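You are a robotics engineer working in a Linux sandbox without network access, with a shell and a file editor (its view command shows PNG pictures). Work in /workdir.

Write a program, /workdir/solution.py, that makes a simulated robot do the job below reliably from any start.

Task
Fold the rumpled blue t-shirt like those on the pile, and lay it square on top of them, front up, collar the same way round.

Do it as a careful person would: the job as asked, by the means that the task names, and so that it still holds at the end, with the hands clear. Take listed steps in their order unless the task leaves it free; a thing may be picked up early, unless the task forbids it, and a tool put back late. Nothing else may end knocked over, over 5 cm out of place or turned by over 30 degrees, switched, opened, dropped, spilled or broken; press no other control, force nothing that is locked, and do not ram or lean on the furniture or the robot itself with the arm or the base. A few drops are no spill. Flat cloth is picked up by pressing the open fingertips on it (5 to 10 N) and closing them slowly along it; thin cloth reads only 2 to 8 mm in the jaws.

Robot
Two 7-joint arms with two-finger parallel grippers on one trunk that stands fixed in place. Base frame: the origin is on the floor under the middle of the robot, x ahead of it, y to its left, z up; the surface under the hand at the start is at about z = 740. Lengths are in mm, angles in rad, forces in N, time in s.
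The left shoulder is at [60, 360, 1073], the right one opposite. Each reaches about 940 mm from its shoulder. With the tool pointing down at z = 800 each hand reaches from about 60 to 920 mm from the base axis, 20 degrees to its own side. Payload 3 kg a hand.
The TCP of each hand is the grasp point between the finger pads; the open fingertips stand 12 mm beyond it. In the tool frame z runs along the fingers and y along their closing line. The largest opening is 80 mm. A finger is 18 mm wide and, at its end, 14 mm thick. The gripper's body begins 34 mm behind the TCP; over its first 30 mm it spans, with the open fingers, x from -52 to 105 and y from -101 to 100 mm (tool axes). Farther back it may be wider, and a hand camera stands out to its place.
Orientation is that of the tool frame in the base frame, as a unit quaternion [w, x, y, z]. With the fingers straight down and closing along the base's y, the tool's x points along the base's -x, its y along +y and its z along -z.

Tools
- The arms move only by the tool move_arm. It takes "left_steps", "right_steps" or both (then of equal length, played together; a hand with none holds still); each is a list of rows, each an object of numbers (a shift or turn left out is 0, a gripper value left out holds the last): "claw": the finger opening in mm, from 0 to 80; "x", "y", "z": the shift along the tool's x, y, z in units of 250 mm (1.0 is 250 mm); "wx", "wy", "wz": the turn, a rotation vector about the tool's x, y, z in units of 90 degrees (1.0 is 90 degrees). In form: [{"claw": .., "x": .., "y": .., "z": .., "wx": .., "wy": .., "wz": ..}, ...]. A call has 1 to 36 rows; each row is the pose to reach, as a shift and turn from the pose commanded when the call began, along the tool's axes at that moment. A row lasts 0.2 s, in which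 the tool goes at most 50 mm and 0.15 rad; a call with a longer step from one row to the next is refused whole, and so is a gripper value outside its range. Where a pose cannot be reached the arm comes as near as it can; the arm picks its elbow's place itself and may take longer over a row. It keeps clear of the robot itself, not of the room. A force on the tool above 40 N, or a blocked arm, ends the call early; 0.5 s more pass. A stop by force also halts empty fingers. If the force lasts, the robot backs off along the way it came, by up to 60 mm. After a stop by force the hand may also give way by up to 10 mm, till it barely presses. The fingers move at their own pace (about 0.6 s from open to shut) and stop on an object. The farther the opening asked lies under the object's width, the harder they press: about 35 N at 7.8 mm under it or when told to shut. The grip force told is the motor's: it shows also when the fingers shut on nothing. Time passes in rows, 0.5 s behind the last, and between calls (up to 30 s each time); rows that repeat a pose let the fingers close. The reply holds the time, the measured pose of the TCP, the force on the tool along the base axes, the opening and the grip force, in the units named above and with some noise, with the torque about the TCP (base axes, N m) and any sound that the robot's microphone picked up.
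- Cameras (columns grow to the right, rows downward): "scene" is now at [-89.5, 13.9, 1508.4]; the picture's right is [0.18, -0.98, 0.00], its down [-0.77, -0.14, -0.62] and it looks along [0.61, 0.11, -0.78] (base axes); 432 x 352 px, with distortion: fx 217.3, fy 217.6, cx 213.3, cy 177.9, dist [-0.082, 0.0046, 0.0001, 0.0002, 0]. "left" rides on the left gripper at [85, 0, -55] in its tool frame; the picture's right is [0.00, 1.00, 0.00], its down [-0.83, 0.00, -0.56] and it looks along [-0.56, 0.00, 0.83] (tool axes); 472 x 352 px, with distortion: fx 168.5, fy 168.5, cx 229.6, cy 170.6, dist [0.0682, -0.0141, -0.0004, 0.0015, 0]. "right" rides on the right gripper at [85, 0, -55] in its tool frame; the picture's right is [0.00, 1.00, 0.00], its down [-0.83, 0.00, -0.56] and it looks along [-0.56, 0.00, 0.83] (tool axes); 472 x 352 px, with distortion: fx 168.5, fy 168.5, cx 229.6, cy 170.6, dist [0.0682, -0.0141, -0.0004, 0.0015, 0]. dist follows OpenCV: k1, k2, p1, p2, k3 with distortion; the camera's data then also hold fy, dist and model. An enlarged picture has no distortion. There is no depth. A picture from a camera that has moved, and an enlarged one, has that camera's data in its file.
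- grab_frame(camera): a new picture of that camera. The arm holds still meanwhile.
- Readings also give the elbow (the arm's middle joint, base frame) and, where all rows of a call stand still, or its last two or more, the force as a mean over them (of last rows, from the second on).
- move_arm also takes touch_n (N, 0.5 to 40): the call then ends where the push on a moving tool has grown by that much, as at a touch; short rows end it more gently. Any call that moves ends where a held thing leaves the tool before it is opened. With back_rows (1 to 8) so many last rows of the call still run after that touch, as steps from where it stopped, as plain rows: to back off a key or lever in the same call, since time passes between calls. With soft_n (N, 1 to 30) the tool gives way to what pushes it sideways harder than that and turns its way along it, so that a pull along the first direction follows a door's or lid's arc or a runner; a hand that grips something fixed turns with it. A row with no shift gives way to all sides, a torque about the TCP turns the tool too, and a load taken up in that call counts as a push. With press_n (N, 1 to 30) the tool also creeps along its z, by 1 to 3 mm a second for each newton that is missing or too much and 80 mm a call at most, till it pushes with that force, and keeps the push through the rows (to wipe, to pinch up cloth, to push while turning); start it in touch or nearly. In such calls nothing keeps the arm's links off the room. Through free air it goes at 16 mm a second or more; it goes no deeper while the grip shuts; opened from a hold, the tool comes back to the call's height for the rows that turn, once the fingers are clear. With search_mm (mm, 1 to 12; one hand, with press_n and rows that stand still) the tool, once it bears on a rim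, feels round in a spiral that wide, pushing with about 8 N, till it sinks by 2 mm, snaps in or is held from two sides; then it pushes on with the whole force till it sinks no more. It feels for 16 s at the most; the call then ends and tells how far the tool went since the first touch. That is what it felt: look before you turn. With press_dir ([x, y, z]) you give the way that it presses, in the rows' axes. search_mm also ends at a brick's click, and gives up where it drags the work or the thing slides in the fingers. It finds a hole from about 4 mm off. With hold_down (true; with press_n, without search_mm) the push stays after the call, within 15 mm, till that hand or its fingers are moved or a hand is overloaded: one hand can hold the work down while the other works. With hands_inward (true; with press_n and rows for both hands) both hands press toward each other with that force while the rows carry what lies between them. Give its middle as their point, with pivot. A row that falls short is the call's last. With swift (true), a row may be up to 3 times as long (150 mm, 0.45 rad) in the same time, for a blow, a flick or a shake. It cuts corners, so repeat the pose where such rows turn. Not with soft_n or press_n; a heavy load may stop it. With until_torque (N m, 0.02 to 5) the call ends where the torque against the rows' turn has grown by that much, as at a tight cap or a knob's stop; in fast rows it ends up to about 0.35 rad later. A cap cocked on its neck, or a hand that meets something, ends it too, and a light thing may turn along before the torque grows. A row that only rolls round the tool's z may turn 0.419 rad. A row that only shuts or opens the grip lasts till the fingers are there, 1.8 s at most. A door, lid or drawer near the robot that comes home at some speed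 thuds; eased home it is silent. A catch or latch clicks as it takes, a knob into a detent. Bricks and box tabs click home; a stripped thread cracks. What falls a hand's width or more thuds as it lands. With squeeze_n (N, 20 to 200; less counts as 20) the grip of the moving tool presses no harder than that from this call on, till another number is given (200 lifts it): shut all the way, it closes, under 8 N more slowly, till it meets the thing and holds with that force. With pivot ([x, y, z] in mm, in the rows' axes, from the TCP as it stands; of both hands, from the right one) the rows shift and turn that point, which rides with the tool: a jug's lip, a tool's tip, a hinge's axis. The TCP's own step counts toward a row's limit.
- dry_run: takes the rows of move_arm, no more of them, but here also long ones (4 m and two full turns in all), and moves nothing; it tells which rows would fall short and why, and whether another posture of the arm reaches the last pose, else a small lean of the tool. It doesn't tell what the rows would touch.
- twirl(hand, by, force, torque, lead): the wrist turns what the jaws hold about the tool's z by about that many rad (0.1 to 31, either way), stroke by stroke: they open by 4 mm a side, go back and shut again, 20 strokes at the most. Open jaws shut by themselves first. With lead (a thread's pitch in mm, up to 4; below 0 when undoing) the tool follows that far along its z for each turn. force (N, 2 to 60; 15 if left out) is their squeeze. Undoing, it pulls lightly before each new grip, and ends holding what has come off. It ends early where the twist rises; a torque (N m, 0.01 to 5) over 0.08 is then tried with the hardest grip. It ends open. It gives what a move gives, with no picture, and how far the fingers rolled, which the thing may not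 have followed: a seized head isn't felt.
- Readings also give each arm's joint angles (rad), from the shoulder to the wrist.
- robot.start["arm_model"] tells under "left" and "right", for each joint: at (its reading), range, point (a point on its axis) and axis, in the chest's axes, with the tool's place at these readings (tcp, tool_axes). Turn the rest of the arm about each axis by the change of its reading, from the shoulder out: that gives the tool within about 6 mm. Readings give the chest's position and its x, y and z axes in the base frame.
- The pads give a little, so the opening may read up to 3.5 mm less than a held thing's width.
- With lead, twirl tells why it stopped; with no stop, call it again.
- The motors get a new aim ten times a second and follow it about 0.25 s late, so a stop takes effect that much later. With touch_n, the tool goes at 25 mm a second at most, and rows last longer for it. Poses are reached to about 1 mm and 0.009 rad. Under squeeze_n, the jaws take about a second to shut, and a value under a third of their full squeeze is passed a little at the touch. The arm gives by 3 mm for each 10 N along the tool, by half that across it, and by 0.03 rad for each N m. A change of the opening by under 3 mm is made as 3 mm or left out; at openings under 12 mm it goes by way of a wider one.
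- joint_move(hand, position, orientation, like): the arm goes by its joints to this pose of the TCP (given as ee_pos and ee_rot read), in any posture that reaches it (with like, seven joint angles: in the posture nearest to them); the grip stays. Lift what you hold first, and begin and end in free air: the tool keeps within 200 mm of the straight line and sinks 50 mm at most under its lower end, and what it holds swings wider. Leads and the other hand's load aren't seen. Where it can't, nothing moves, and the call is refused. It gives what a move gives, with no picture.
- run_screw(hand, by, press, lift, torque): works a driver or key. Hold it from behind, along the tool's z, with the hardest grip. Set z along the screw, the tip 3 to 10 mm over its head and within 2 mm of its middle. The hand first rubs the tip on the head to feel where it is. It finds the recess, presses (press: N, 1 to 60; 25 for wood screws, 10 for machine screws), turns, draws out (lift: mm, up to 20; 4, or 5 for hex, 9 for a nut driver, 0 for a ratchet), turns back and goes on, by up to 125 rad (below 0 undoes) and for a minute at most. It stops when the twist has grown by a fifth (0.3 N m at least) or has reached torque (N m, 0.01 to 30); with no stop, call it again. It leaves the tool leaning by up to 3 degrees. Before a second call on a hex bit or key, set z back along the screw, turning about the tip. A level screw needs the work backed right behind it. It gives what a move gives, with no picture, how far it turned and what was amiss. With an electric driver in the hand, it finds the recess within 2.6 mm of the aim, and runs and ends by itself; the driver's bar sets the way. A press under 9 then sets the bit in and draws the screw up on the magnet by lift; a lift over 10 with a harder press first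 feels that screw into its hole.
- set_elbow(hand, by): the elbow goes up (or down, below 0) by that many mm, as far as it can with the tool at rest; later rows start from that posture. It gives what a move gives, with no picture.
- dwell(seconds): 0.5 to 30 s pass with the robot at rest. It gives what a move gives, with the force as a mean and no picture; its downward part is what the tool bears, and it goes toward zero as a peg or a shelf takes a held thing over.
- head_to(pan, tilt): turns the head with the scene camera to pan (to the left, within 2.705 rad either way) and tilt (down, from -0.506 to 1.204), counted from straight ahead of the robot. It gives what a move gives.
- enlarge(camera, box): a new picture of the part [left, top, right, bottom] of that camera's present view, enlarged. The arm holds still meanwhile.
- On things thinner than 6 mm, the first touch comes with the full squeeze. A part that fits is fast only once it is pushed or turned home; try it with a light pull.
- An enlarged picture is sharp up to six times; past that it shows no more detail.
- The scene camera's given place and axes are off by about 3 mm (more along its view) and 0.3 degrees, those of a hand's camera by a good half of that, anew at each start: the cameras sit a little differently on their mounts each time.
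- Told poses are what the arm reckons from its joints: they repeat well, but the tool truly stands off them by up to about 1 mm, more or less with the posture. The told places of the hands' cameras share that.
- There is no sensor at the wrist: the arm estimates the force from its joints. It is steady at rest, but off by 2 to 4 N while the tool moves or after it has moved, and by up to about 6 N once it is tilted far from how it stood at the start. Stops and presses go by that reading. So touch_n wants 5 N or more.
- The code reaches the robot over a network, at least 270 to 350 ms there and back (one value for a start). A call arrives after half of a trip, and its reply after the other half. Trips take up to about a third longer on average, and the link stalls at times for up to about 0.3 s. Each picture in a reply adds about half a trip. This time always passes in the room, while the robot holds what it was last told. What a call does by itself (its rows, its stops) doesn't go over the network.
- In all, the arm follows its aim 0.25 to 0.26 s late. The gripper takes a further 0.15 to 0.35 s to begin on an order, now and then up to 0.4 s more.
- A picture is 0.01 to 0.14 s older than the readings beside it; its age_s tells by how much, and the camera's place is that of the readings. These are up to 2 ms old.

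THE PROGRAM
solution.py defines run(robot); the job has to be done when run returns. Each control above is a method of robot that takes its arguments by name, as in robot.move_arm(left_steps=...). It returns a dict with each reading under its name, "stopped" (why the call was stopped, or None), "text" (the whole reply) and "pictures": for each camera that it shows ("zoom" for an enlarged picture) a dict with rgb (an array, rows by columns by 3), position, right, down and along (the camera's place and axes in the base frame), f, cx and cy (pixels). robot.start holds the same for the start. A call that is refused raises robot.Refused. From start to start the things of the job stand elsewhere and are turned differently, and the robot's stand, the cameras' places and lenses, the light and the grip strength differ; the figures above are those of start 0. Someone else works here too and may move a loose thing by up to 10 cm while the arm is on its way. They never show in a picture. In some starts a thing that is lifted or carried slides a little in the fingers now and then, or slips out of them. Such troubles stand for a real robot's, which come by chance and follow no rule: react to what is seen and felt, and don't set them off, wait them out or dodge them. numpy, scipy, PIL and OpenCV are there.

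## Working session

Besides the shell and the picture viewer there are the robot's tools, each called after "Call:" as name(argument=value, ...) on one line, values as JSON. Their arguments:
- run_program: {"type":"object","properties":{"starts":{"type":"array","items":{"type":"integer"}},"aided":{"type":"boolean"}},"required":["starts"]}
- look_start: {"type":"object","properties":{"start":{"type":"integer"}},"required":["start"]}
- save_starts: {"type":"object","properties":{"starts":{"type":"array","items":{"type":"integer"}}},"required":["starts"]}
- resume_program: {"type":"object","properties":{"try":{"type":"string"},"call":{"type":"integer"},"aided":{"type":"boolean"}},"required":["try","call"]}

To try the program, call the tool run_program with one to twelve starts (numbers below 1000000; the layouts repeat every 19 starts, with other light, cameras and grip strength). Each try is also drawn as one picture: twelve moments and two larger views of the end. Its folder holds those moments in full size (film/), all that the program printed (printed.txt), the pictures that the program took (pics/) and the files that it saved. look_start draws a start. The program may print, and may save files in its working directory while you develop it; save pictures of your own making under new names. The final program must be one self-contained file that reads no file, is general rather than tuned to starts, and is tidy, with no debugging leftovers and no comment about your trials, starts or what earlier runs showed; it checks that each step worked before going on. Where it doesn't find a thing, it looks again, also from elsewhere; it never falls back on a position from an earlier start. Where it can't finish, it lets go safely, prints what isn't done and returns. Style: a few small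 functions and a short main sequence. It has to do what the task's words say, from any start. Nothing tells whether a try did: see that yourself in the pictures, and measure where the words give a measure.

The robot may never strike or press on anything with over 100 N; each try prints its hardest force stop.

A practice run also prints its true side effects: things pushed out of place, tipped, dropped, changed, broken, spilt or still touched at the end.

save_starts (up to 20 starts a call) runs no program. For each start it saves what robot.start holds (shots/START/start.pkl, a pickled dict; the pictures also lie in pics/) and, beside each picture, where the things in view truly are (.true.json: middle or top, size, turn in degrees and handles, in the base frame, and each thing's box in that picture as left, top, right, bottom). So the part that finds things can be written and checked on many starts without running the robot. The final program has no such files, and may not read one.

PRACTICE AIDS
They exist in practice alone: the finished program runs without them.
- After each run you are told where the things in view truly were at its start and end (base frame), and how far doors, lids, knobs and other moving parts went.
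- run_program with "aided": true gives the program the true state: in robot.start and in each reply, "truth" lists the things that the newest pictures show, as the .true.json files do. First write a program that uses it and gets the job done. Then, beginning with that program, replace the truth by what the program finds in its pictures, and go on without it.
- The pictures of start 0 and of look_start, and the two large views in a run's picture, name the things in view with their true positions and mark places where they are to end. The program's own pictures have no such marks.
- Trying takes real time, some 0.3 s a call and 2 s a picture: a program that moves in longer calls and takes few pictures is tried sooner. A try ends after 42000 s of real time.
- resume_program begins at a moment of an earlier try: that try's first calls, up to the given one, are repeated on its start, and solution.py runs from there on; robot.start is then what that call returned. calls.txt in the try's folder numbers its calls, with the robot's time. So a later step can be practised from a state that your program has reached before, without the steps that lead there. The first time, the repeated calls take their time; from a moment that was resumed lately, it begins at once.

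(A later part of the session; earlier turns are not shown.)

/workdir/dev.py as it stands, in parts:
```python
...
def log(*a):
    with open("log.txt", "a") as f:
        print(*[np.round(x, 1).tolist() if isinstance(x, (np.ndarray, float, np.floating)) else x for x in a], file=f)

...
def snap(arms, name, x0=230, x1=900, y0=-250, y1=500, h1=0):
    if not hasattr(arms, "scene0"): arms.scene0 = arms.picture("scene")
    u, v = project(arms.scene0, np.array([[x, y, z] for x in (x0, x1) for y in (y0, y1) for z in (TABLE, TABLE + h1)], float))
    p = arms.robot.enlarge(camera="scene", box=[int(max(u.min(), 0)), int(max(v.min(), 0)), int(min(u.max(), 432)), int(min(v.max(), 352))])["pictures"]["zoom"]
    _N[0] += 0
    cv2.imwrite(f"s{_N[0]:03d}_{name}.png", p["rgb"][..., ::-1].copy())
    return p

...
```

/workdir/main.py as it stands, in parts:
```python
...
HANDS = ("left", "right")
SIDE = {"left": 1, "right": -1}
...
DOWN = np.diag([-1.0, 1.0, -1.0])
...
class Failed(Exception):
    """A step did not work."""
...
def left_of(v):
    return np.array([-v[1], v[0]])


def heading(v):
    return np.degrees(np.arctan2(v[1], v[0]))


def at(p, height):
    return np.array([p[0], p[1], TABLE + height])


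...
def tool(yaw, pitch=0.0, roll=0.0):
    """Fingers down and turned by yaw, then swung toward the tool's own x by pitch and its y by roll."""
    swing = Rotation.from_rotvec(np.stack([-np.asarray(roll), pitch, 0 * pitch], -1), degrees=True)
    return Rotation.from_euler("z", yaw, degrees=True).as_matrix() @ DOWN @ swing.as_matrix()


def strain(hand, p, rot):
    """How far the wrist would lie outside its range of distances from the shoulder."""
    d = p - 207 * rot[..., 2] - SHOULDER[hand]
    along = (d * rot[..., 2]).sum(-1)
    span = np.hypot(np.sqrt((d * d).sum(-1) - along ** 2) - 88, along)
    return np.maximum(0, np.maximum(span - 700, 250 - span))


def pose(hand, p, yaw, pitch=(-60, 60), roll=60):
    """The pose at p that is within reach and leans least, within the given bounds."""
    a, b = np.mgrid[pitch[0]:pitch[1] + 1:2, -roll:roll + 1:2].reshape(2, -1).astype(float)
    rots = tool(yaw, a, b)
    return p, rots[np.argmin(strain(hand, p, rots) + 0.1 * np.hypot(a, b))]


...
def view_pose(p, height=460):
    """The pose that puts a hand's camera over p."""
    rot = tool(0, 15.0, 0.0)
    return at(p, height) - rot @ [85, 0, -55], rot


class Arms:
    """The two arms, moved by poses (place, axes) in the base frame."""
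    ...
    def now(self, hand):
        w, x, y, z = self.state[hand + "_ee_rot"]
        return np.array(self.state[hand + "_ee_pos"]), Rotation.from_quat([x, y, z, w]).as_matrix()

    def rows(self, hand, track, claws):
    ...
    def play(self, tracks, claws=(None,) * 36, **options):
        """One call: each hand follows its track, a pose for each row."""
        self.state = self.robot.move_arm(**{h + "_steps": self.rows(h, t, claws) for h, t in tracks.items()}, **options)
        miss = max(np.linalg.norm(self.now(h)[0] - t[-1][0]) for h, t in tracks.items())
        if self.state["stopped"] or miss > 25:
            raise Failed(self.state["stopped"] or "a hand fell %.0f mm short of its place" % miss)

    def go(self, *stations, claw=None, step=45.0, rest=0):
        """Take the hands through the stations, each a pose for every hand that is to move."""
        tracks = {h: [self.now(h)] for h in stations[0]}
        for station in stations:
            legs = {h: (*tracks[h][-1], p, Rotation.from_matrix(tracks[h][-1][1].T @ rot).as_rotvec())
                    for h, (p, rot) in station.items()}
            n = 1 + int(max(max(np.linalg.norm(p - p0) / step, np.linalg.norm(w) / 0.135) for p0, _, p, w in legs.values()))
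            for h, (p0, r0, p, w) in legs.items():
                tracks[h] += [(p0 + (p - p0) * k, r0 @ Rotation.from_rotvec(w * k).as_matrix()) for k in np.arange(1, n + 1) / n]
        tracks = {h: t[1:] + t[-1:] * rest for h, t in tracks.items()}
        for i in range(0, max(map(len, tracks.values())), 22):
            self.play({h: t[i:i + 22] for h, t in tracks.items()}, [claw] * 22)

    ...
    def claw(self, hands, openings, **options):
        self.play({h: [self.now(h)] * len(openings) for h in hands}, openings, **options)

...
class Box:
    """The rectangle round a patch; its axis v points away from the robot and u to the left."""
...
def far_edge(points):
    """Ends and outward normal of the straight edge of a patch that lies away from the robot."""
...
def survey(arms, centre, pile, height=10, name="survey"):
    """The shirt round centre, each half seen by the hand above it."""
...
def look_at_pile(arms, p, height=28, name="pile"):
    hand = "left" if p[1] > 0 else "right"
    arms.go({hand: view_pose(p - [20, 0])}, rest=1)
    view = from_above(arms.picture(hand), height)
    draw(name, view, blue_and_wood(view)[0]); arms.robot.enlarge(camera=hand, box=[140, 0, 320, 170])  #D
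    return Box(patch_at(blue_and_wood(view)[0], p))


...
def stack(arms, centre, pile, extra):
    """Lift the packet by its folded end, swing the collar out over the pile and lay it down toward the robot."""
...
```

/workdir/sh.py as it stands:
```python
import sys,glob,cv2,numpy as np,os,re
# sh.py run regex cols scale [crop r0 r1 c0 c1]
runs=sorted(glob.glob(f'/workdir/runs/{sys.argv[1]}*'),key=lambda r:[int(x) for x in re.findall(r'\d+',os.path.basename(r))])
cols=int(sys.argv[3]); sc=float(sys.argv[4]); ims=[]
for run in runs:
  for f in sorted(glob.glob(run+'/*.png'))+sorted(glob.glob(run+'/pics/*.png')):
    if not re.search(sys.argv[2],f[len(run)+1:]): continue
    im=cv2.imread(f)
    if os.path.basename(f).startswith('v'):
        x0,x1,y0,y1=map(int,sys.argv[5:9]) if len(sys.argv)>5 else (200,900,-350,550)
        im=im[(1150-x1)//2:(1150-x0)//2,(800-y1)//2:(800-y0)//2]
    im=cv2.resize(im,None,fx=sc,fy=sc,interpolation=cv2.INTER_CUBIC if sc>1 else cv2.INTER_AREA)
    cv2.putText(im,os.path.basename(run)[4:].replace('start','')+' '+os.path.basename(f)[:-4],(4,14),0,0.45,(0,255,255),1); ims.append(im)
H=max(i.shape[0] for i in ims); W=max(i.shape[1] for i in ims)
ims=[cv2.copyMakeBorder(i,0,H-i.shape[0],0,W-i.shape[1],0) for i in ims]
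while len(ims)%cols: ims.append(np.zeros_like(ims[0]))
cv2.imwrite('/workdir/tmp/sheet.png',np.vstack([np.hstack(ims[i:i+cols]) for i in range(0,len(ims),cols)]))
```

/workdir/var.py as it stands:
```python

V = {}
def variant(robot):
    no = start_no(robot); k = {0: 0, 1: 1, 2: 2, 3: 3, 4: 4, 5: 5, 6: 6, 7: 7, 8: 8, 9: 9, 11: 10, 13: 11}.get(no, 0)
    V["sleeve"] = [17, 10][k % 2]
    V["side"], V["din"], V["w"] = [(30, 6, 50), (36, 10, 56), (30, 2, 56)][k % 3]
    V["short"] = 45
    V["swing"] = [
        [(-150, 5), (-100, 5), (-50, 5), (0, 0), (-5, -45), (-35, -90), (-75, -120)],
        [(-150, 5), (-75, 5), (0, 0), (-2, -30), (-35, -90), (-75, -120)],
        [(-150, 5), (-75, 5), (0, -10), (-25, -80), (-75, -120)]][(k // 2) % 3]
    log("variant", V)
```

View /workdir/tmp/a.png

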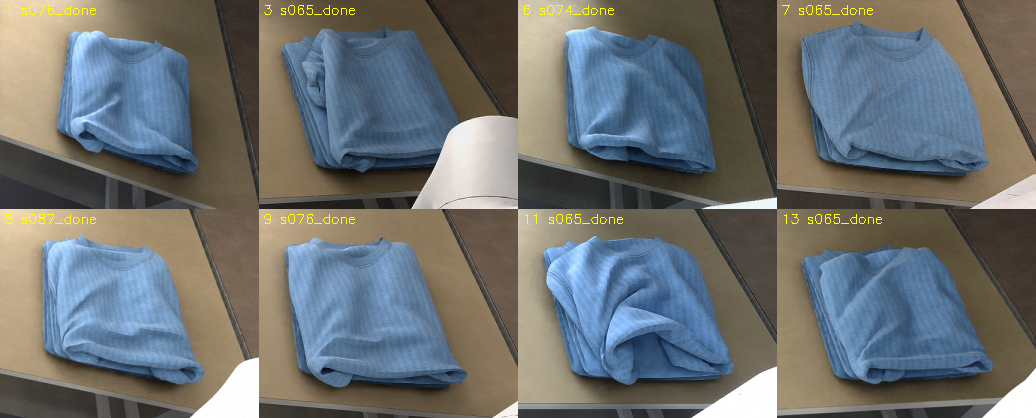

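View /workdir/tmp/b.png

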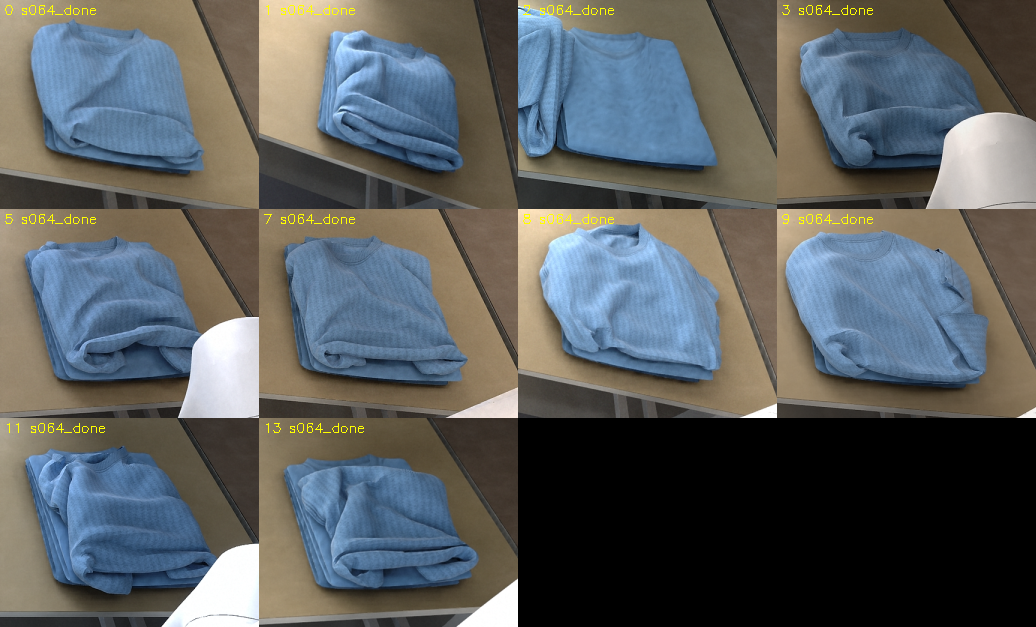

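View /workdir/tmp/c.png

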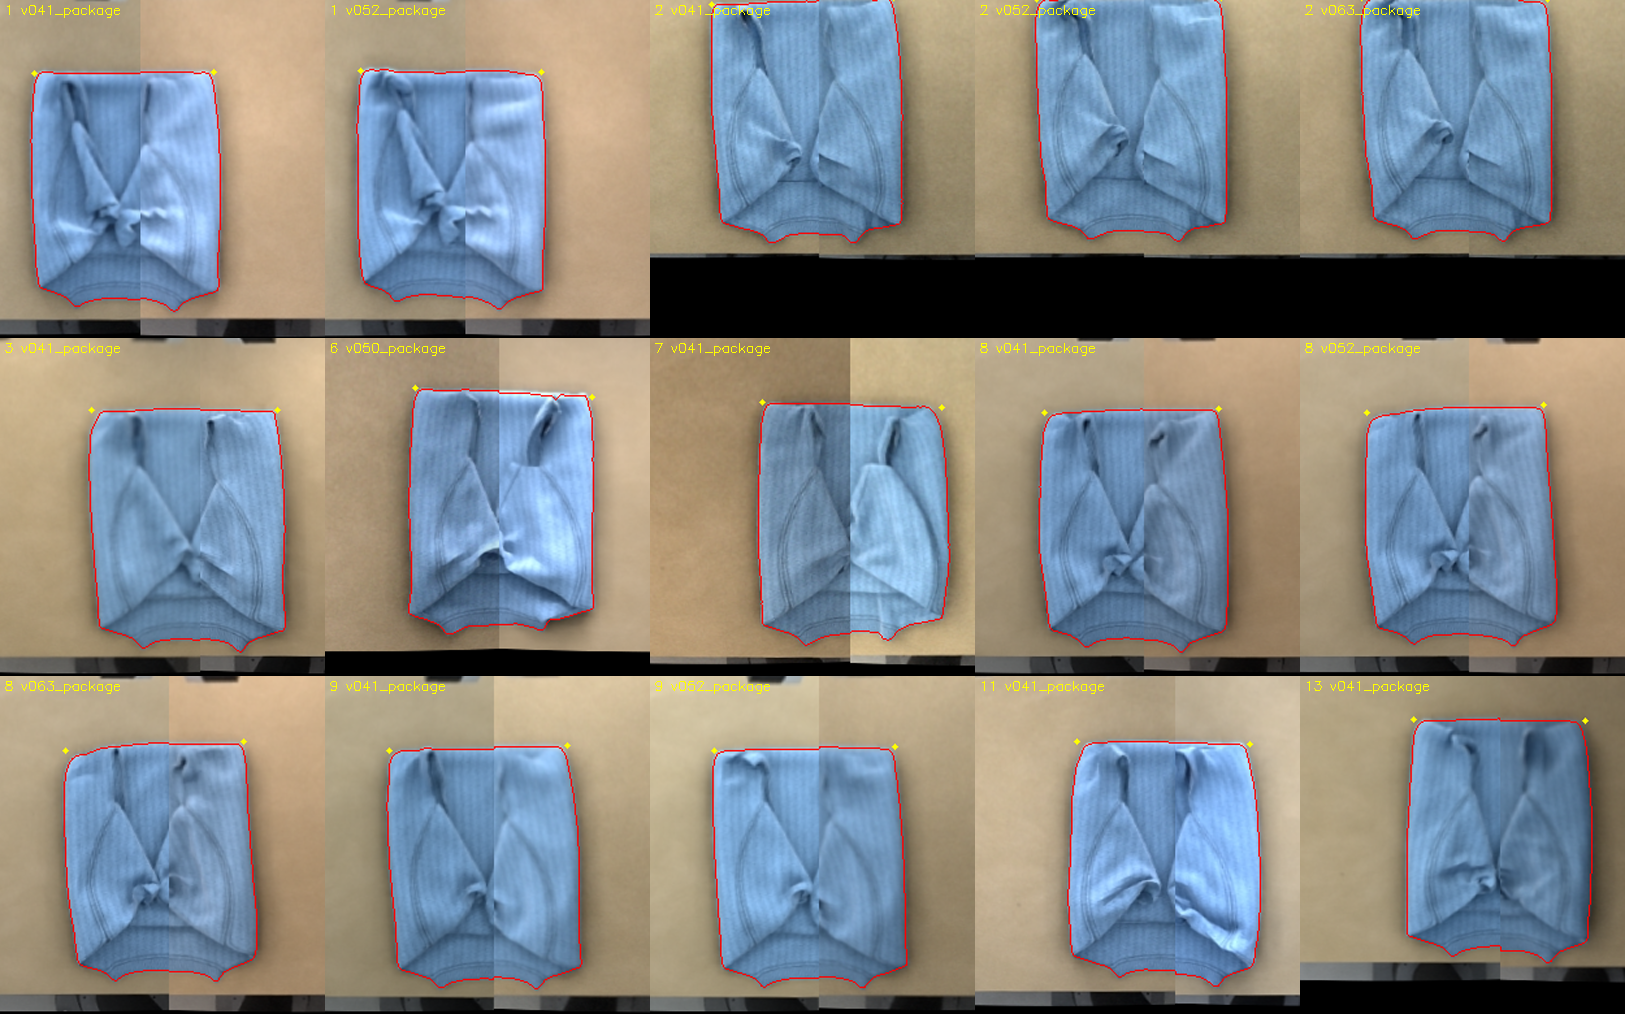

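```bash
cd /workdir && sed -n 36,48p runs/013_start3/calls.txt | cut -c1-150; cat > mk.sh <<'E'
#!/bin/bash
cd /workdir; cat main.py var.py $1 dev.py > solution.py; python3 -m py_compile solution.py
E
cat > ex/e20.py <<'E'

def zoom(arms, name, box=(130, 150, 330, 300)):
    ims = [arms.robot.enlarge(camera=h, box=list(box))["pictures"]["zoom"]["rgb"][..., ::-1] for h in HANDS]
    cv2.imwrite(f"z{_N[0]:03d}_{name}.png", np.hstack(ims))

def edge_pose(h, p, v, w, lean, height):
    """The outer finger's pad corner over p, its lowest corner that high."""
    rot = tool(heading(v) - SIDE[h] * 90, 0.0, 0.0)
    rot = Rotation.from_rotvec(np.radians(lean) * np.array([*left_of(v), 0])).as_matrix() @ rot
    out = rot[:, 1] * np.sign(rot[:2, 1] @ v)
    return at(p, height + 14 * abs(out[2])) - 12 * rot[:, 2] - w / 2 * out, rot

def main(robot):
    arms = Arms(robot)
    arms.state = robot.dwell(seconds=0.5)
    pile = Box(np.array([[469 + a, -486 + b] for a in (-178, 178) for b in (-141, 141)], float))
    shirt = survey(arms, np.array([440., 40.]), pile)
    ends, v = far_edge(shirt)
    log(ends, v)
    e = {h: ends[h] - SIDE[h] * 42 * left_of(v) for h in HANDS}
    w = 56
    bite = {"left": 30, "right": 42}
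    st = lambda z: {h: edge_pose(h, e[h] + (w - bite[h]) * v, v, w, 11, z) for h in HANDS}
    arms.go(st(120), st(50), claw=w)
    arms.go(st(8), step=25)
    zoom(arms, "above")
    arms.claw(HANDS, [w] * 4, press_n=8)
    zoom(arms, "pressed")
    for o in (36, 20, 0):
        arms.claw(HANDS, [o] * 3, press_n=8)
        zoom(arms, "o%d" % o)
    grip = (e["left"] + e["right"]) / 2 - 10 * v
    half = np.linalg.norm(e["left"] - e["right"]) / 2
    def held(p, z, v, half=half):
        return {h: pose(h, at(p + SIDE[h] * half * left_of(v), z), heading(v) - SIDE[h] * 90, (-60, 0), 60) for h in HANDS}
    arms.go(held(grip - 25 * v, 80, v), step=30)
    zoom(arms, "lift")
    arms.go(held(grip - 150 * v, 270, v), held(grip - 220 * v, 430, v), step=40)
    zoom(arms, "hang", (80, 80, 380, 305))
    snap(arms, "hang", grip[0] - 300, grip[0] - 200, grip[1] - 250, grip[1] + 250, 450)
E
./mk.sh ex/e20.py
```

```text
36 85.2 s move_arm
37 86.7 s move_arm
38 89.0 s move_arm
39 91.2 s move_arm
40 91.5 s grab_frame
41 92.0 s grab_frame
42 95.0 s move_arm
43 95.4 s grab_frame
44 95.9 s enlarge
45 100.1 s move_arm
46 101.3 s move_arm
47 104.9 s move_arm
48 109.1 s move_arm
```

Call:
resume_program(try="013_start3", call=41, aided=true)

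```text
start 3: the program ran to its end; ended at 109 s after 15 calls; force stops 0; side effects: ln tee is still touched; picture: runs/014_start3/film.png
truly, at the start (base frame, mm): blue t-shirt middle [563.0, 4.0, 751.0], its own corners (two of the hem, then the upper outer ends) [[337.0, 253.0, 742.0], [305.0, -187.0, 741.0], [681.0, -265.0, 763.0], [726.0, 224.0, 741.0]], the middle of its top edge [720.0, -23.0, 742.0], 56% lying open; folded blue t-shirt middle [474.0, -484.0, 769.0], turned -89.0 degrees; folded blue t-shirt middle [491.0, -479.0, 749.0], turned -91.0 degrees
truly, at the end (base frame, mm): blue t-shirt middle [476.0, 60.0, 752.0], its own corners (two of the hem, then the upper outer ends) [[403.0, 125.0, 759.0], [402.0, -19.0, 750.0], [381.0, 49.0, 767.0], [407.0, 69.0, 769.0]], the middle of its top edge [285.0, 56.0, 742.0], 30% lying open
EXC Failed('stopped in row 1 (left hand): the held thing left the tool; the commanded pose is now the measured one')
```

```bash
cd /workdir && cut -c1-260 runs/014_start3/log.txt; ls runs/014_start3; python3 sh.py 014_ '^z' 1 0.8
```

```text
#1 dwell t=93.5/543 l[510,240,1124] F-0.8 o35.4 q[1.8,-0.7,-1.3,2.0,-0.5,1.6,0.7] r[510,-160,1124] F-0.9 o35.4 q[1.4,-0.1,-1.0,2.0,0.0,1.5,0.4]
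#2 move_arm t=94.8/544 l[508,240,1125] F0.0 o35.4 q[1.8,-0.7,-1.3,2.0,-0.5,1.6,0.7] r[508,-160,1126] F-0.7 o35.4 q[1.4,-0.1,-0.9,2.0,0.0,1.5,0.4]
   truth {centre: [472, 60, 753], corners: [[303, 195, 750], [303, -89, 766], [641, -69, 753], [631, 197, 749]], top_z: 800, own_corners: [[398, 125, 760], [399, -21, 751], [377, 46, 767], [404, 68, 768]], lies_open: 0.3, neck: [282, 55, 742]}
{'left': array([638.67100651, 207.69135463]), 'right': array([637.09534897, -78.22989811])} [1.0, -0.0]
#5 move_arm t=99.8/550 l[640,166,810] F-1.0 o56.3 q[2.5,-1.3,-1.9,1.7,-1.2,1.3,-0.7] r[627,-36,810] F-0.8 o56.3 q[0.9,0.8,-0.5,1.6,0.6,1.0,-1.4]
#6 move_arm t=101.0/558 l[639,166,768] F0.4 o56.3 q[2.5,-1.3,-2.0,1.7,-1.2,1.3,-0.7] r[626,-36,768] F-0.1 o56.3 q[0.9,0.9,-0.5,1.6,0.6,1.0,-1.4]
   truth {centre: [472, 60, 753], corners: [[303, 195, 750], [303, -89, 766], [641, -69, 753], [631, 197, 750]], top_z: 792, own_corners: [[398, 125, 760], [399, -21, 751], [377, 46, 767], [404, 68, 768]], lies_open: 0.3, neck: [282, 55, 742]}
#9 move_arm t=103.6/582 l[637,166,760] F8.7 o56.0 q[2.5,-1.3,-2.0,1.7,-1.2,1.3,-0.7] r[625,-36,760] F8.8 o56.0 q[0.9,0.9,-0.5,1.6,0.6,0.9,-1.4]
   truth {centre: [472, 59, 752], corners: [[303, 195, 750], [303, -89, 766], [640, -69, 752], [631, 197, 748]], top_z: 792, own_corners: [[398, 125, 760], [399, -21, 751], [377, 46, 767], [404, 68, 768]], lies_open: 0.3, neck: [282, 55, 742]}
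#12 move_arm t=106.7/612 l[636,166,758] F9.5 o36.2 q[2.5,-1.3,-2.0,1.7,-1.2,1.3,-0.7] r[625,-36,758] F8.0 o36.0 q[0.9,0.9,-0.5,1.6,0.6,0.9,-1.4]
   truth {centre: [472, 59, 752], corners: [[303, 195, 751], [303, -89, 766], [641, -69, 749], [641, 192, 744]], top_z: 791, own_corners: [[399, 125, 759], [399, -21, 750], [377, 46, 767], [404, 68, 768]], lies_open: 0.3, neck: [282, 55, 742]}
#15 move_arm t=109.2/642 l[635,165,760] F3.4 o18.3 q[2.5,-1.3,-2.0,1.7,-1.2,1.3,-0.7] r[624,-35,759] F4.0 o19.4 q[0.9,0.9,-0.5,1.6,0.6,1.0,-1.4] stopped in row 1 (left hand): the held thing left the tool; the commanded pose is now the measured one
Traceback (most recent call last):
  File "solution.py", line 478, in run
    main(Spy(robot))
    ~~~~^^^^^^^^^^^^
  File "solution.py", line 417, in main
    arms.claw(HANDS, [o] * 3, press_n=8)
    ~~~~~~~~~^^^^^^^^^^^^^^^^^^^^^^^^^^^
  File "solution.py", line 124, in claw
    self.play({h: [self.now(h)] * len(openings) for h in hands}, openings, **options)
    ~~~~~~~~~^^^^^^^^^^^^^^^^^^^^^^^^^^^^^^^^^^^^^^^^^^^^^^^^^^^^^^^^^^^^^^^^^^^^^^^^
  File "solution.py", line 105, in play
    raise Failed(self.state["stopped"] or "a hand fell %.0f mm short of its place" % miss)
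<run_path>.Failed: stopped in row 1 (left hand): the held thing left the tool; the commanded pose is now the measured one

calls.txt
film
film.png
log.txt
pics
printed.txt
solution.py
z008_above.png
z011_pressed.png
z014_o36.png
```

View /workdir/tmp/sheet.png

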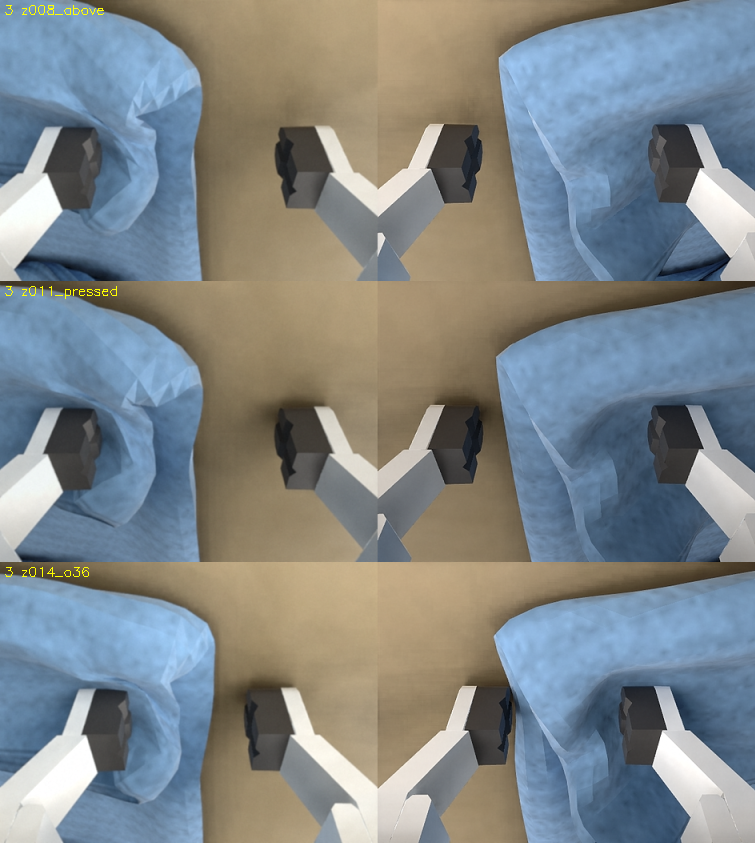

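```bash
cd /workdir && python3 - <<'E'
s=open('main.py').read()
old=s[s.index('        self.state = self.robot.move_arm(**{h + "_steps"'):s.index('    def go(self')]
new='''        self.state = self.robot.move_arm(**{h + "_steps": self.rows(h, t, claws) for h, t in tracks.items()}, **options)
        miss = max(np.linalg.norm(self.now(h)[0] - t[-1][0]) for h, t in tracks.items())
        if miss > 25:
            raise Failed(self.state["stopped"] or "a hand fell %.0f mm short of its place" % miss)

'''
s=s.replace(old,new)
open('main.py','w').write(s)
E
sed -i 's/for o in (36, 20, 0):/for o in (20, 0):/; s/    zoom(arms, "above")//; s/    zoom(arms, "pressed")//; s/SIDE\[h\] \* 42 \* left_of/SIDE[h] * 36 * left_of/' ex/e20.py; ./mk.sh ex/e20.py
```

```text
(no output)
```

Call:
resume_program(try="013_start3", call=41, aided=true)

```text
start 3: the program ran to its end; ended at 121 s after 21 calls; force stops 0; side effects: ln tee is still touched; picture: runs/015_start3/film.png
truly, at the start (base frame, mm): blue t-shirt middle [563.0, 4.0, 751.0], its own corners (two of the hem, then the upper outer ends) [[337.0, 253.0, 742.0], [305.0, -187.0, 741.0], [681.0, -265.0, 763.0], [726.0, 224.0, 741.0]], the middle of its top edge [720.0, -23.0, 742.0], 56% lying open; folded blue t-shirt middle [474.0, -484.0, 769.0], turned -89.0 degrees; folded blue t-shirt middle [491.0, -479.0, 749.0], turned -91.0 degrees
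truly, at the end (base frame, mm): blue t-shirt middle [398.0, 45.0, 1000.0], its own corners (two of the hem, then the upper outer ends) [[361.0, 82.0, 911.0], [398.0, -38.0, 931.0], [385.0, 51.0, 913.0], [340.0, 105.0, 927.0]], the middle of its top edge [394.0, 11.0, 805.0], 9% lying open
```

```bash
cd /workdir && grep -v truth runs/015_start3/log.txt | sed 's/ q\[[^]]*\]//g' | cut -c1-200; python3 sh.py 015_ '^[zs].*png' 2 0.8
```

```text
#1 dwell t=93.5/1 l[510,240,1125] F-0.8 o35.4 r[510,-160,1124] F-0.9 o35.4
#2 move_arm t=94.7/1 l[508,240,1125] F0.2 o35.4 r[509,-160,1125] F-1.0 o35.4
{'left': array([638.41442345, 207.74907684]), 'right': array([637.0792473 , -78.22214056])} [1.0, -0.0]
#5 move_arm t=99.7/5 l[640,172,811] F0.1 o56.3 r[626,-42,811] F-1.0 o56.3
#6 move_arm t=100.9/12 l[638,172,768] F0.1 o56.3 r[626,-41,768] F0.9 o56.3
#7 move_arm t=102.5/31 l[637,172,760] F4.2 o56.3 r[624,-42,760] F5.3 o56.0
#8 move_arm t=104.7/59 l[636,172,758] F9.8 o18.6 r[624,-42,758] F7.1 o20.3
#11 move_arm t=111.9/161 l[636,172,759] F6.8 o3.2 r[624,-40,759] F8.4 o4.6
#14 move_arm t=114.5/195 l[603,172,817] F-1.4 o2.9 r[602,-43,816] F-0.7 o4.6
#17 move_arm t=118.5/239 l[410,173,1170] F-1.5 o2.9 r[407,-40,1170] F-1.6 o4.6
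```

View /workdir/tmp/sheet.png

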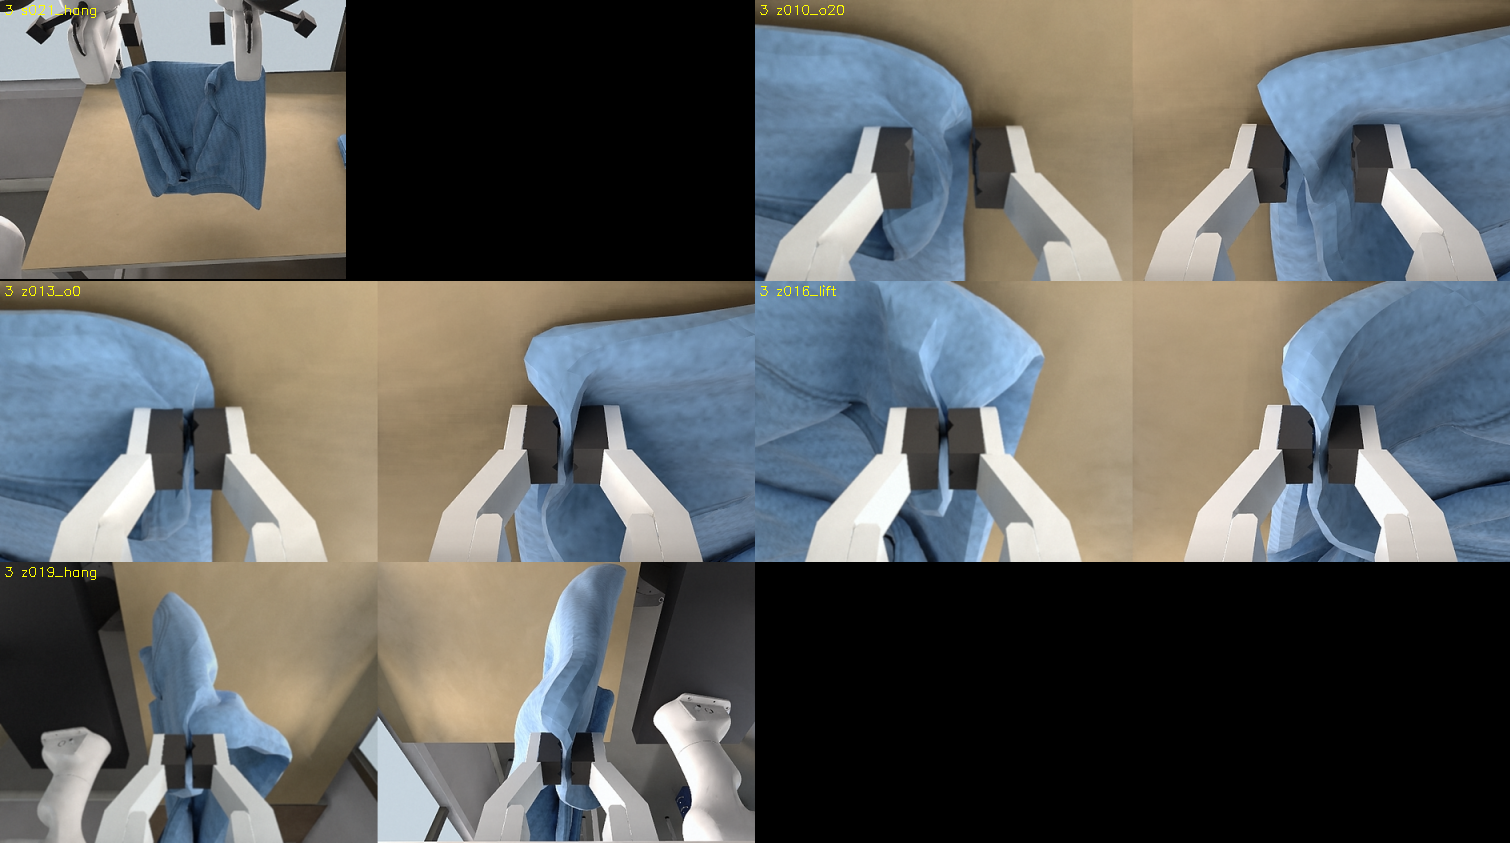

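```bash
cd /workdir && cat kin.py; python3 - <<'E'
import pickle
s=pickle.load(open('/workdir/shots/3/start.pkl','rb'))
m=s['arm_model']
for h in ('left','right'):
    print(h,[(j['range']) for j in m[h]['joints']] if 'joints' in m[h] else m[h])
E
```

```text
import numpy as np, pickle
from scipy.spatial.transform import Rotation as Rot
from scipy.optimize import least_squares
from lib import tool
M=pickle.load(open('/workdir/shots/0/start.pkl','rb'))['arm_model']
C=np.array([0,0,1073.])
def fk(h,q):
    m=M[h]; R=np.eye(3); t=np.zeros(3); pts=[]
    for i in range(7):
        p=R@np.array(m['point'][i])+t; a=R@np.array(m['axis'][i]); pts.append(p+C)
        D=Rot.from_rotvec(a/np.linalg.norm(a)*(q[i]-m['at'][i])).as_matrix()
        R=D@R; t=D@(t-p)+p
    return R@np.array(m['tcp'])+t+C, R@np.array(m['tool_axes']).T, np.array(pts)
def ik(h,p,R,q0,fix=None):
    rg=np.array(M[h]['range'])
    def f(q):
        P,Rr,_=fk(h,q)
        e=[*(P-p),*(300*Rot.from_matrix(Rr@R.T).as_rotvec()),*(0.3*(q-q0))]
        if fix: e.append(200*(q[fix[0]]-fix[1]))
        return e
    s=least_squares(f,np.clip(q0,rg[:,0]+.02,rg[:,1]-.02),bounds=(rg[:,0],rg[:,1]))
    return s.x,np.linalg.norm(s.fun[:6])
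if __name__=='__main__':
    np.set_printoptions(precision=2,suppress=True,linewidth=150)
    for p in ([291,355,830],[291,355,755],[330,240,830]):
      for q1 in (0,-0.6,-1.0,-1.4,-1.8,-2.2):
        q,e=ik('left',np.array(p),tool(-135),np.array([q1,0.5,-q1*0.6,2.8,0.0,0.5,-2.]),fix=(0,q1))
        pts=fk('left',q)[2]
        print(p,q,round(e,1),'elbow',pts[3].round(),'wrist',pts[4].round())
left {'at': [0.4023, -0.10629, 0.09529, 2.1684, 0.01117, 1.07914, 0.49236], 'range': [[-2.86234, 2.86234], [-1.72788, 1.72788], [-2.86234, 2.86234], [0.10472, 3.03687], [-2.86234, 2.86234], [-0.57596, 3.12414], [-3.64774, 2.07694]], 'point': [[60.0, 360.0, 0.0], [60.0, 360.0, 0.0], [29.2, 373.1, 314.2], [101.2, 333.9, 322.9], [433.5, 154.9, 214.3], [433.5, 154.9, 214.3], [511.1, 113.4, 107.3]], 'axis': [[0.0, 0.0, -1.0], [0.3916, 0.9202, 0.0], [0.0976, -0.0415, -0.9944], [0.4768, 0.8789, 0.0101], [-0.7771, 0.4162, 0.4722], [0.4722, 0.8815, 0.0003], [-0.0001, -0.0003, 1.0]], 'slides': [False, False, False, False, False, False, False], 'tcp': [511.1, 113.4, 7.3], 'tool_axes': [[-1.0, -0.0006, -0.0001], [-0.0006, 1.0, 0.0003], [0.0001, 0.0003, -1.0]]}
right {'at': [0.09198, -0.41609, 0.07749, 2.56197, 0.037, 0.99466, 0.14224], 'range': [[-2.86234, 2.86234], [-1.72788, 1.72788], [-2.86234, 2.86234], [0.10472, 3.03687], [-2.86234, 2.86234], [-0.57596, 3.12414], [-3.64774, 2.07694]], 'point': [[60.0, -360.0, 0.0], [60.0, -360.0, 0.0], [-67.2, -371.7, 289.0], [7.2, -358.5, 322.3], [369.9, -303.3, 182.3], [369.9, -303.3, 182.3], [457.1, -290.8, 75.3]], 'axis': [[0.0, 0.0, 1.0], [-0.0919, 0.9958, 0.0], [-0.4024, -0.0371, 0.9147], [-0.1621, 0.9863, -0.0313], [0.8301, 0.1192, -0.5447], [-0.1423, 0.9898, -0.0003], [0.0001, -0.0002, -1.0]], 'slides': [False, False, False, False, False, False,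 False], 'tcp': [457.1, -290.8, -24.7], 'tool_axes': [[-1.0, -0.0006, -0.0001], [-0.0006, 1.0, -0.0002], [0.0001, -0.0002, -1.0]]}
```

```bash
cd /workdir && cat > ex/e21.py <<'E'

def zoom(arms, name, box=(130, 150, 330, 300)):
    ims = [arms.robot.enlarge(camera=h, box=list(box))["pictures"]["zoom"]["rgb"][..., ::-1] for h in HANDS]
    cv2.imwrite(f"z{_N[0]:03d}_{name}.png", np.hstack(ims))

def leaning(yaw, lean):
    lean = np.asarray(lean, float)
    swing = Rotation.from_rotvec(np.stack([lean[..., 1], -lean[..., 0], 0 * lean[..., 0]], -1), degrees=True)
    return swing.as_matrix() @ Rotation.from_euler("z", yaw, degrees=True).as_matrix() @ DOWN

def tip_pose(hand, p, yaw, lean, free=60):
    more = np.mgrid[-free:free + 1:2, -free:free + 1:2].reshape(2, -1).T
    rots = leaning(yaw, lean + more)
    i = np.argmin(strain(hand, p - 12 * rots[..., 2], rots) + 0.1 * np.hypot(*more.T))
    return p - 12 * rots[i][:, 2], rots[i]

P = dict(gamma=25, back=22, bite=26, w=42, lean0=12, hang=45, lean1=35, taut=6)

def main(robot):
    arms = Arms(robot)
    arms.state = robot.dwell(seconds=0.5)
    pile = Box(np.array([[469 + a, -486 + b] for a in (-178, 178) for b in (-141, 141)], float))
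    shirt = survey(arms, np.array([440., 40.]), pile)
    ends, v = far_edge(shirt)
    g, w = P["gamma"], P["w"]
    inward = {h: -SIDE[h] * left_of(v) * np.cos(np.radians(g)) - v * np.sin(np.radians(g)) for h in HANDS}
    inner = {h: ends[h] - P["back"] * v - SIDE[h] * 3 * left_of(v) + P["bite"] * inward[h] for h in HANDS}
    def st(z, o):
        out = {}
        for h in HANDS:
            rot = leaning(heading(v) - SIDE[h] * g, P["lean0"] * inward[h])
            out[h] = (at(inner[h] - o / 2 * inward[h], z) - 12 * rot[:, 2], rot)
        return out
    arms.go(st(120, w), st(55, w), claw=w)
    arms.go(st(14, w), step=25)
    arms.claw(HANDS, [w] * 4, press_n=7)
    zoom(arms, "pressed")
    os_ = [36, 30, 24, 18, 12, 6, 0, 0, 0]
    arms.play({h: [(arms.now(h)[0] + [*((w - max(o, 8)) / 2 * inward[h]), -(w - max(o, 8)) / 2 * 0.0], arms.now(h)[1]) for o in os_] for h in HANDS}, os_, press_n=7)
    if max(arms.state[h + "_opening"] for h in HANDS) > 12: arms.claw(HANDS, [0] * 3)
    zoom(arms, "shut")
    tips = {h: arms.now(h)[0] + 12 * arms.now(h)[1][:, 2] for h in HANDS}
    grip = (tips["left"] + tips["right"])[:2] / 2
    half = np.linalg.norm(tips["left"] - tips["right"]) / 2 + P["taut"]
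    length = grip @ v - (shirt @ v).min()
    log("half", half, "length", length)
    def held(p, z, v, turn, lean, free=60, half=half):
        yaw = g + (180 - 2 * g) * turn
        fwd = np.sin(np.radians(g)) * (2 * turn - 1)
        return {h: tip_pose(h, at(p + SIDE[h] * half * left_of(v), z), heading(v) - SIDE[h] * yaw, lean * (fwd * v - SIDE[h] * np.sqrt(1 - fwd ** 2) * left_of(v)), free) for h in HANDS}
    arms.go(held(grip - 20 * v, 70, v, 0.15, 25), step=30)
    zoom(arms, "lift")
    arms.go(held(grip - 140 * v, 250, v, 0.4, 40), held(grip - 200 * v, length + 90, v, 0.5, P["hang"]), step=40)
    zoom(arms, "hang", (80, 80, 380, 305))
    snap(arms, "hang", grip[0] - 300, grip[0] - 100, grip[1] - 250, grip[1] + 250, 450)
    top, v = 39, pile.v
    far = pile.middle + 187 * v
    while max(strain(h, *p) for h, p in held(far, top + length + 40, v, 0.55, P["hang"]).items()) > 10:
        far = far - 3 * v
    log("far", far - pile.middle)
    near = pile.middle + (187 - length) * v
    arms.go(held(far - 60 * v, top + length + 60, v, 0.55, P["hang"]), held(far, top + length + 45, v, 0.55, P["hang"]), step=25, rest=6)
    snap(arms, "over", pile.middle[0] - 250, pile.middle[0] + 250, pile.middle[1] - 250, pile.middle[1] + 250, 400)
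    arms.go(held(far, top + length + 5, v, 0.55, P["hang"]), held(far - 50 * v, top + length - 35, v, 0.6, P["hang"]), held(far - 140 * v, top + length - 110, v, 0.7, P["hang"]), step=25)
    snap(arms, "land", pile.middle[0] - 250, pile.middle[0] + 300, pile.middle[1] - 250, pile.middle[1] + 250, 250)
    arms.go(held(near + 100 * v, top + 140, v, 0.8, 40), held(near + 30 * v, top + 60, v, 0.95, P["lean1"], 0), held(near, top + 18, v, 1, P["lean1"], 0), step=25)
    zoom(arms, "down", (80, 80, 380, 305))
    arms.claw(HANDS, [20] * 2)
    arms.go(held(near, top + 20, v, 1, P["lean1"], 0, half + 35), step=12)
    arms.go(held(near, top + 90, v, 1, P["lean1"], 0, half + 60), held(near + 100 * v, top + 300, v, 0.5, 30, 60, half + 60))
    arms.go({"left": view_pose(np.array([450, 250])), "right": view_pose(pile.middle)})
    done = look_at_pile(arms, pile.middle, 45, "done")
    log("done", done.middle - pile.middle, done.length, done.width)
    snap(arms, "done", pile.middle[0] - 220, pile.middle[0] + 220, pile.middle[1] - 180, pile.middle[1] + 180, 60)
E
./mk.sh ex/e21.py
cat > show.sh <<'E'
#!/bin/bash
# show.sh RUN : short log
grep -v "^   truth" /workdir/runs/$1*/log.txt | sed 's/ q\[[^]]*\]//g; s/move_arm //' | cut -c1-200
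grep "^   truth" /workdir/runs/$1*/log.txt | tail -1
E
chmod +x show.sh
```

```text
(no output)
```

Call:
resume_program(try="013_start3", call=41, aided=true)

```text
start 3: the program ran to its end; ended at 155 s after 36 calls; force stops 0; side effects: none; picture: runs/016_start3/film.png
truly, at the start (base frame, mm): blue t-shirt middle [563.0, 4.0, 751.0], its own corners (two of the hem, then the upper outer ends) [[337.0, 253.0, 742.0], [305.0, -187.0, 741.0], [681.0, -265.0, 763.0], [726.0, 224.0, 741.0]], the middle of its top edge [720.0, -23.0, 742.0], 56% lying open; folded blue t-shirt middle [474.0, -484.0, 769.0], turned -89.0 degrees; folded blue t-shirt middle [491.0, -479.0, 749.0], turned -91.0 degrees
truly, at the end (base frame, mm): blue t-shirt middle [459.0, -499.0, 786.0], its own corners (two of the hem, then the upper outer ends) [[502.0, -397.0, 781.0], [524.0, -617.0, 782.0], [531.0, -586.0, 784.0], [493.0, -337.0, 754.0]], the middle of its top edge [646.0, -508.0, 781.0], 35% lying open; folded blue t-shirt middle [474.0, -484.0, 769.0], turned -89.0 degrees; folded blue t-shirt middle [491.0, -479.0, 749.0], turned -91.0 degrees
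```

```bash
cd /workdir && ./show.sh 016_; python3 sh.py 016_ '^z.*png' 2 0.7; cp tmp/sheet.png tmp/a.png; python3 sh.py 016_ '^[sv].*png' 5 0.8 250 750 -700 -250; python3 -c "
import cv2,numpy as np
a,b=cv2.imread('tmp/a.png'),cv2.imread('tmp/sheet.png');W=max(a.shape[1],b.shape[1])
cv2.imwrite('tmp/sheet.png',np.vstack([cv2.copyMakeBorder(i,0,0,0,W-i.shape[1],0) for i in (a,b)]))"
```

```text
#1 dwell t=93.5/1 l[510,240,1125] F-0.8 o35.4 r[510,-160,1124] F-0.9 o35.4
#2 t=94.7/1 l[508,240,1125] F0.2 o35.4 r[509,-160,1125] F-1.0 o35.4
#5 t=98.7/4 l[616,203,808] F-1.1 o42.3 r[615,-73,807] F0.2 o42.3
#6 t=99.9/10 l[615,202,766] F0.2 o42.3 r[614,-73,766] F0.2 o42.3
#7 t=101.5/29 l[614,201,759] F8.2 o42.3 r[613,-71,759] F3.5 o42.3
#10 t=109.9/140 l[607,186,760] F5.7 o7.8 r[606,-56,758] F6.1 o7.5
half 124.7 length 339.3
#13 t=112.5/177 l[588,194,819] F-1.4 o3.5 r[585,-64,817] F-0.2 o7.0
#16 t=116.7/252 l[407,197,1178] F-1.7 o3.2 r[406,-66,1179] F-0.8 o7.0
far [187.0, 0.0]
#21 t=125.2/540 l[580,-306,1183] F-0.6 o3.2 r[579,-573,1186] F-0.8 o7.0
#22 t=128.5/645 l[650,-351,1165] F-0.9 o3.2 r[656,-619,1171] F-0.6 o7.0
#24 t=132.7/777 l[515,-353,1017] F-0.5 o3.2 r[516,-620,1016] F-1.5 o7.0
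#26 t=139.9/867 l[313,-354,807] F0.6 o3.2 r[314,-617,808] F0.3 o7.0
#29 t=143.3/910 l[313,-354,808] F0.1 o20.0 r[313,-617,807] F-1.4 o20.0
#30 t=144.8/926 l[314,-320,808] F0.1 o20.0 r[314,-653,809] F-0.7 o20.0
#31 t=148.3/940 l[418,-297,1089] F-1.2 o20.0 r[419,-676,1090] F-0.3 o20.0
#32 t=151.9/942 l[516,250,1122] F-0.8 o20.0 r[537,-485,1124] F0.0 o20.0
#33 t=153.1/943 l[516,249,1122] F-0.7 o20.0 r[517,-487,1125] F-1.6 o20.0
done [2.8, -7.3] 370.1 368.7
   truth {centre: [459, -499, 786], corners: [[290, -630, 803], [586, -683, 741], [622, -349, 788], [318, -331, 778]], top_z: 817, own_corners: [[502, -397, 781], [524, -617, 782], [531, -586, 784], [493, -337, 754]], lies_open: 0.35, neck: [646, -508, 781]}
```

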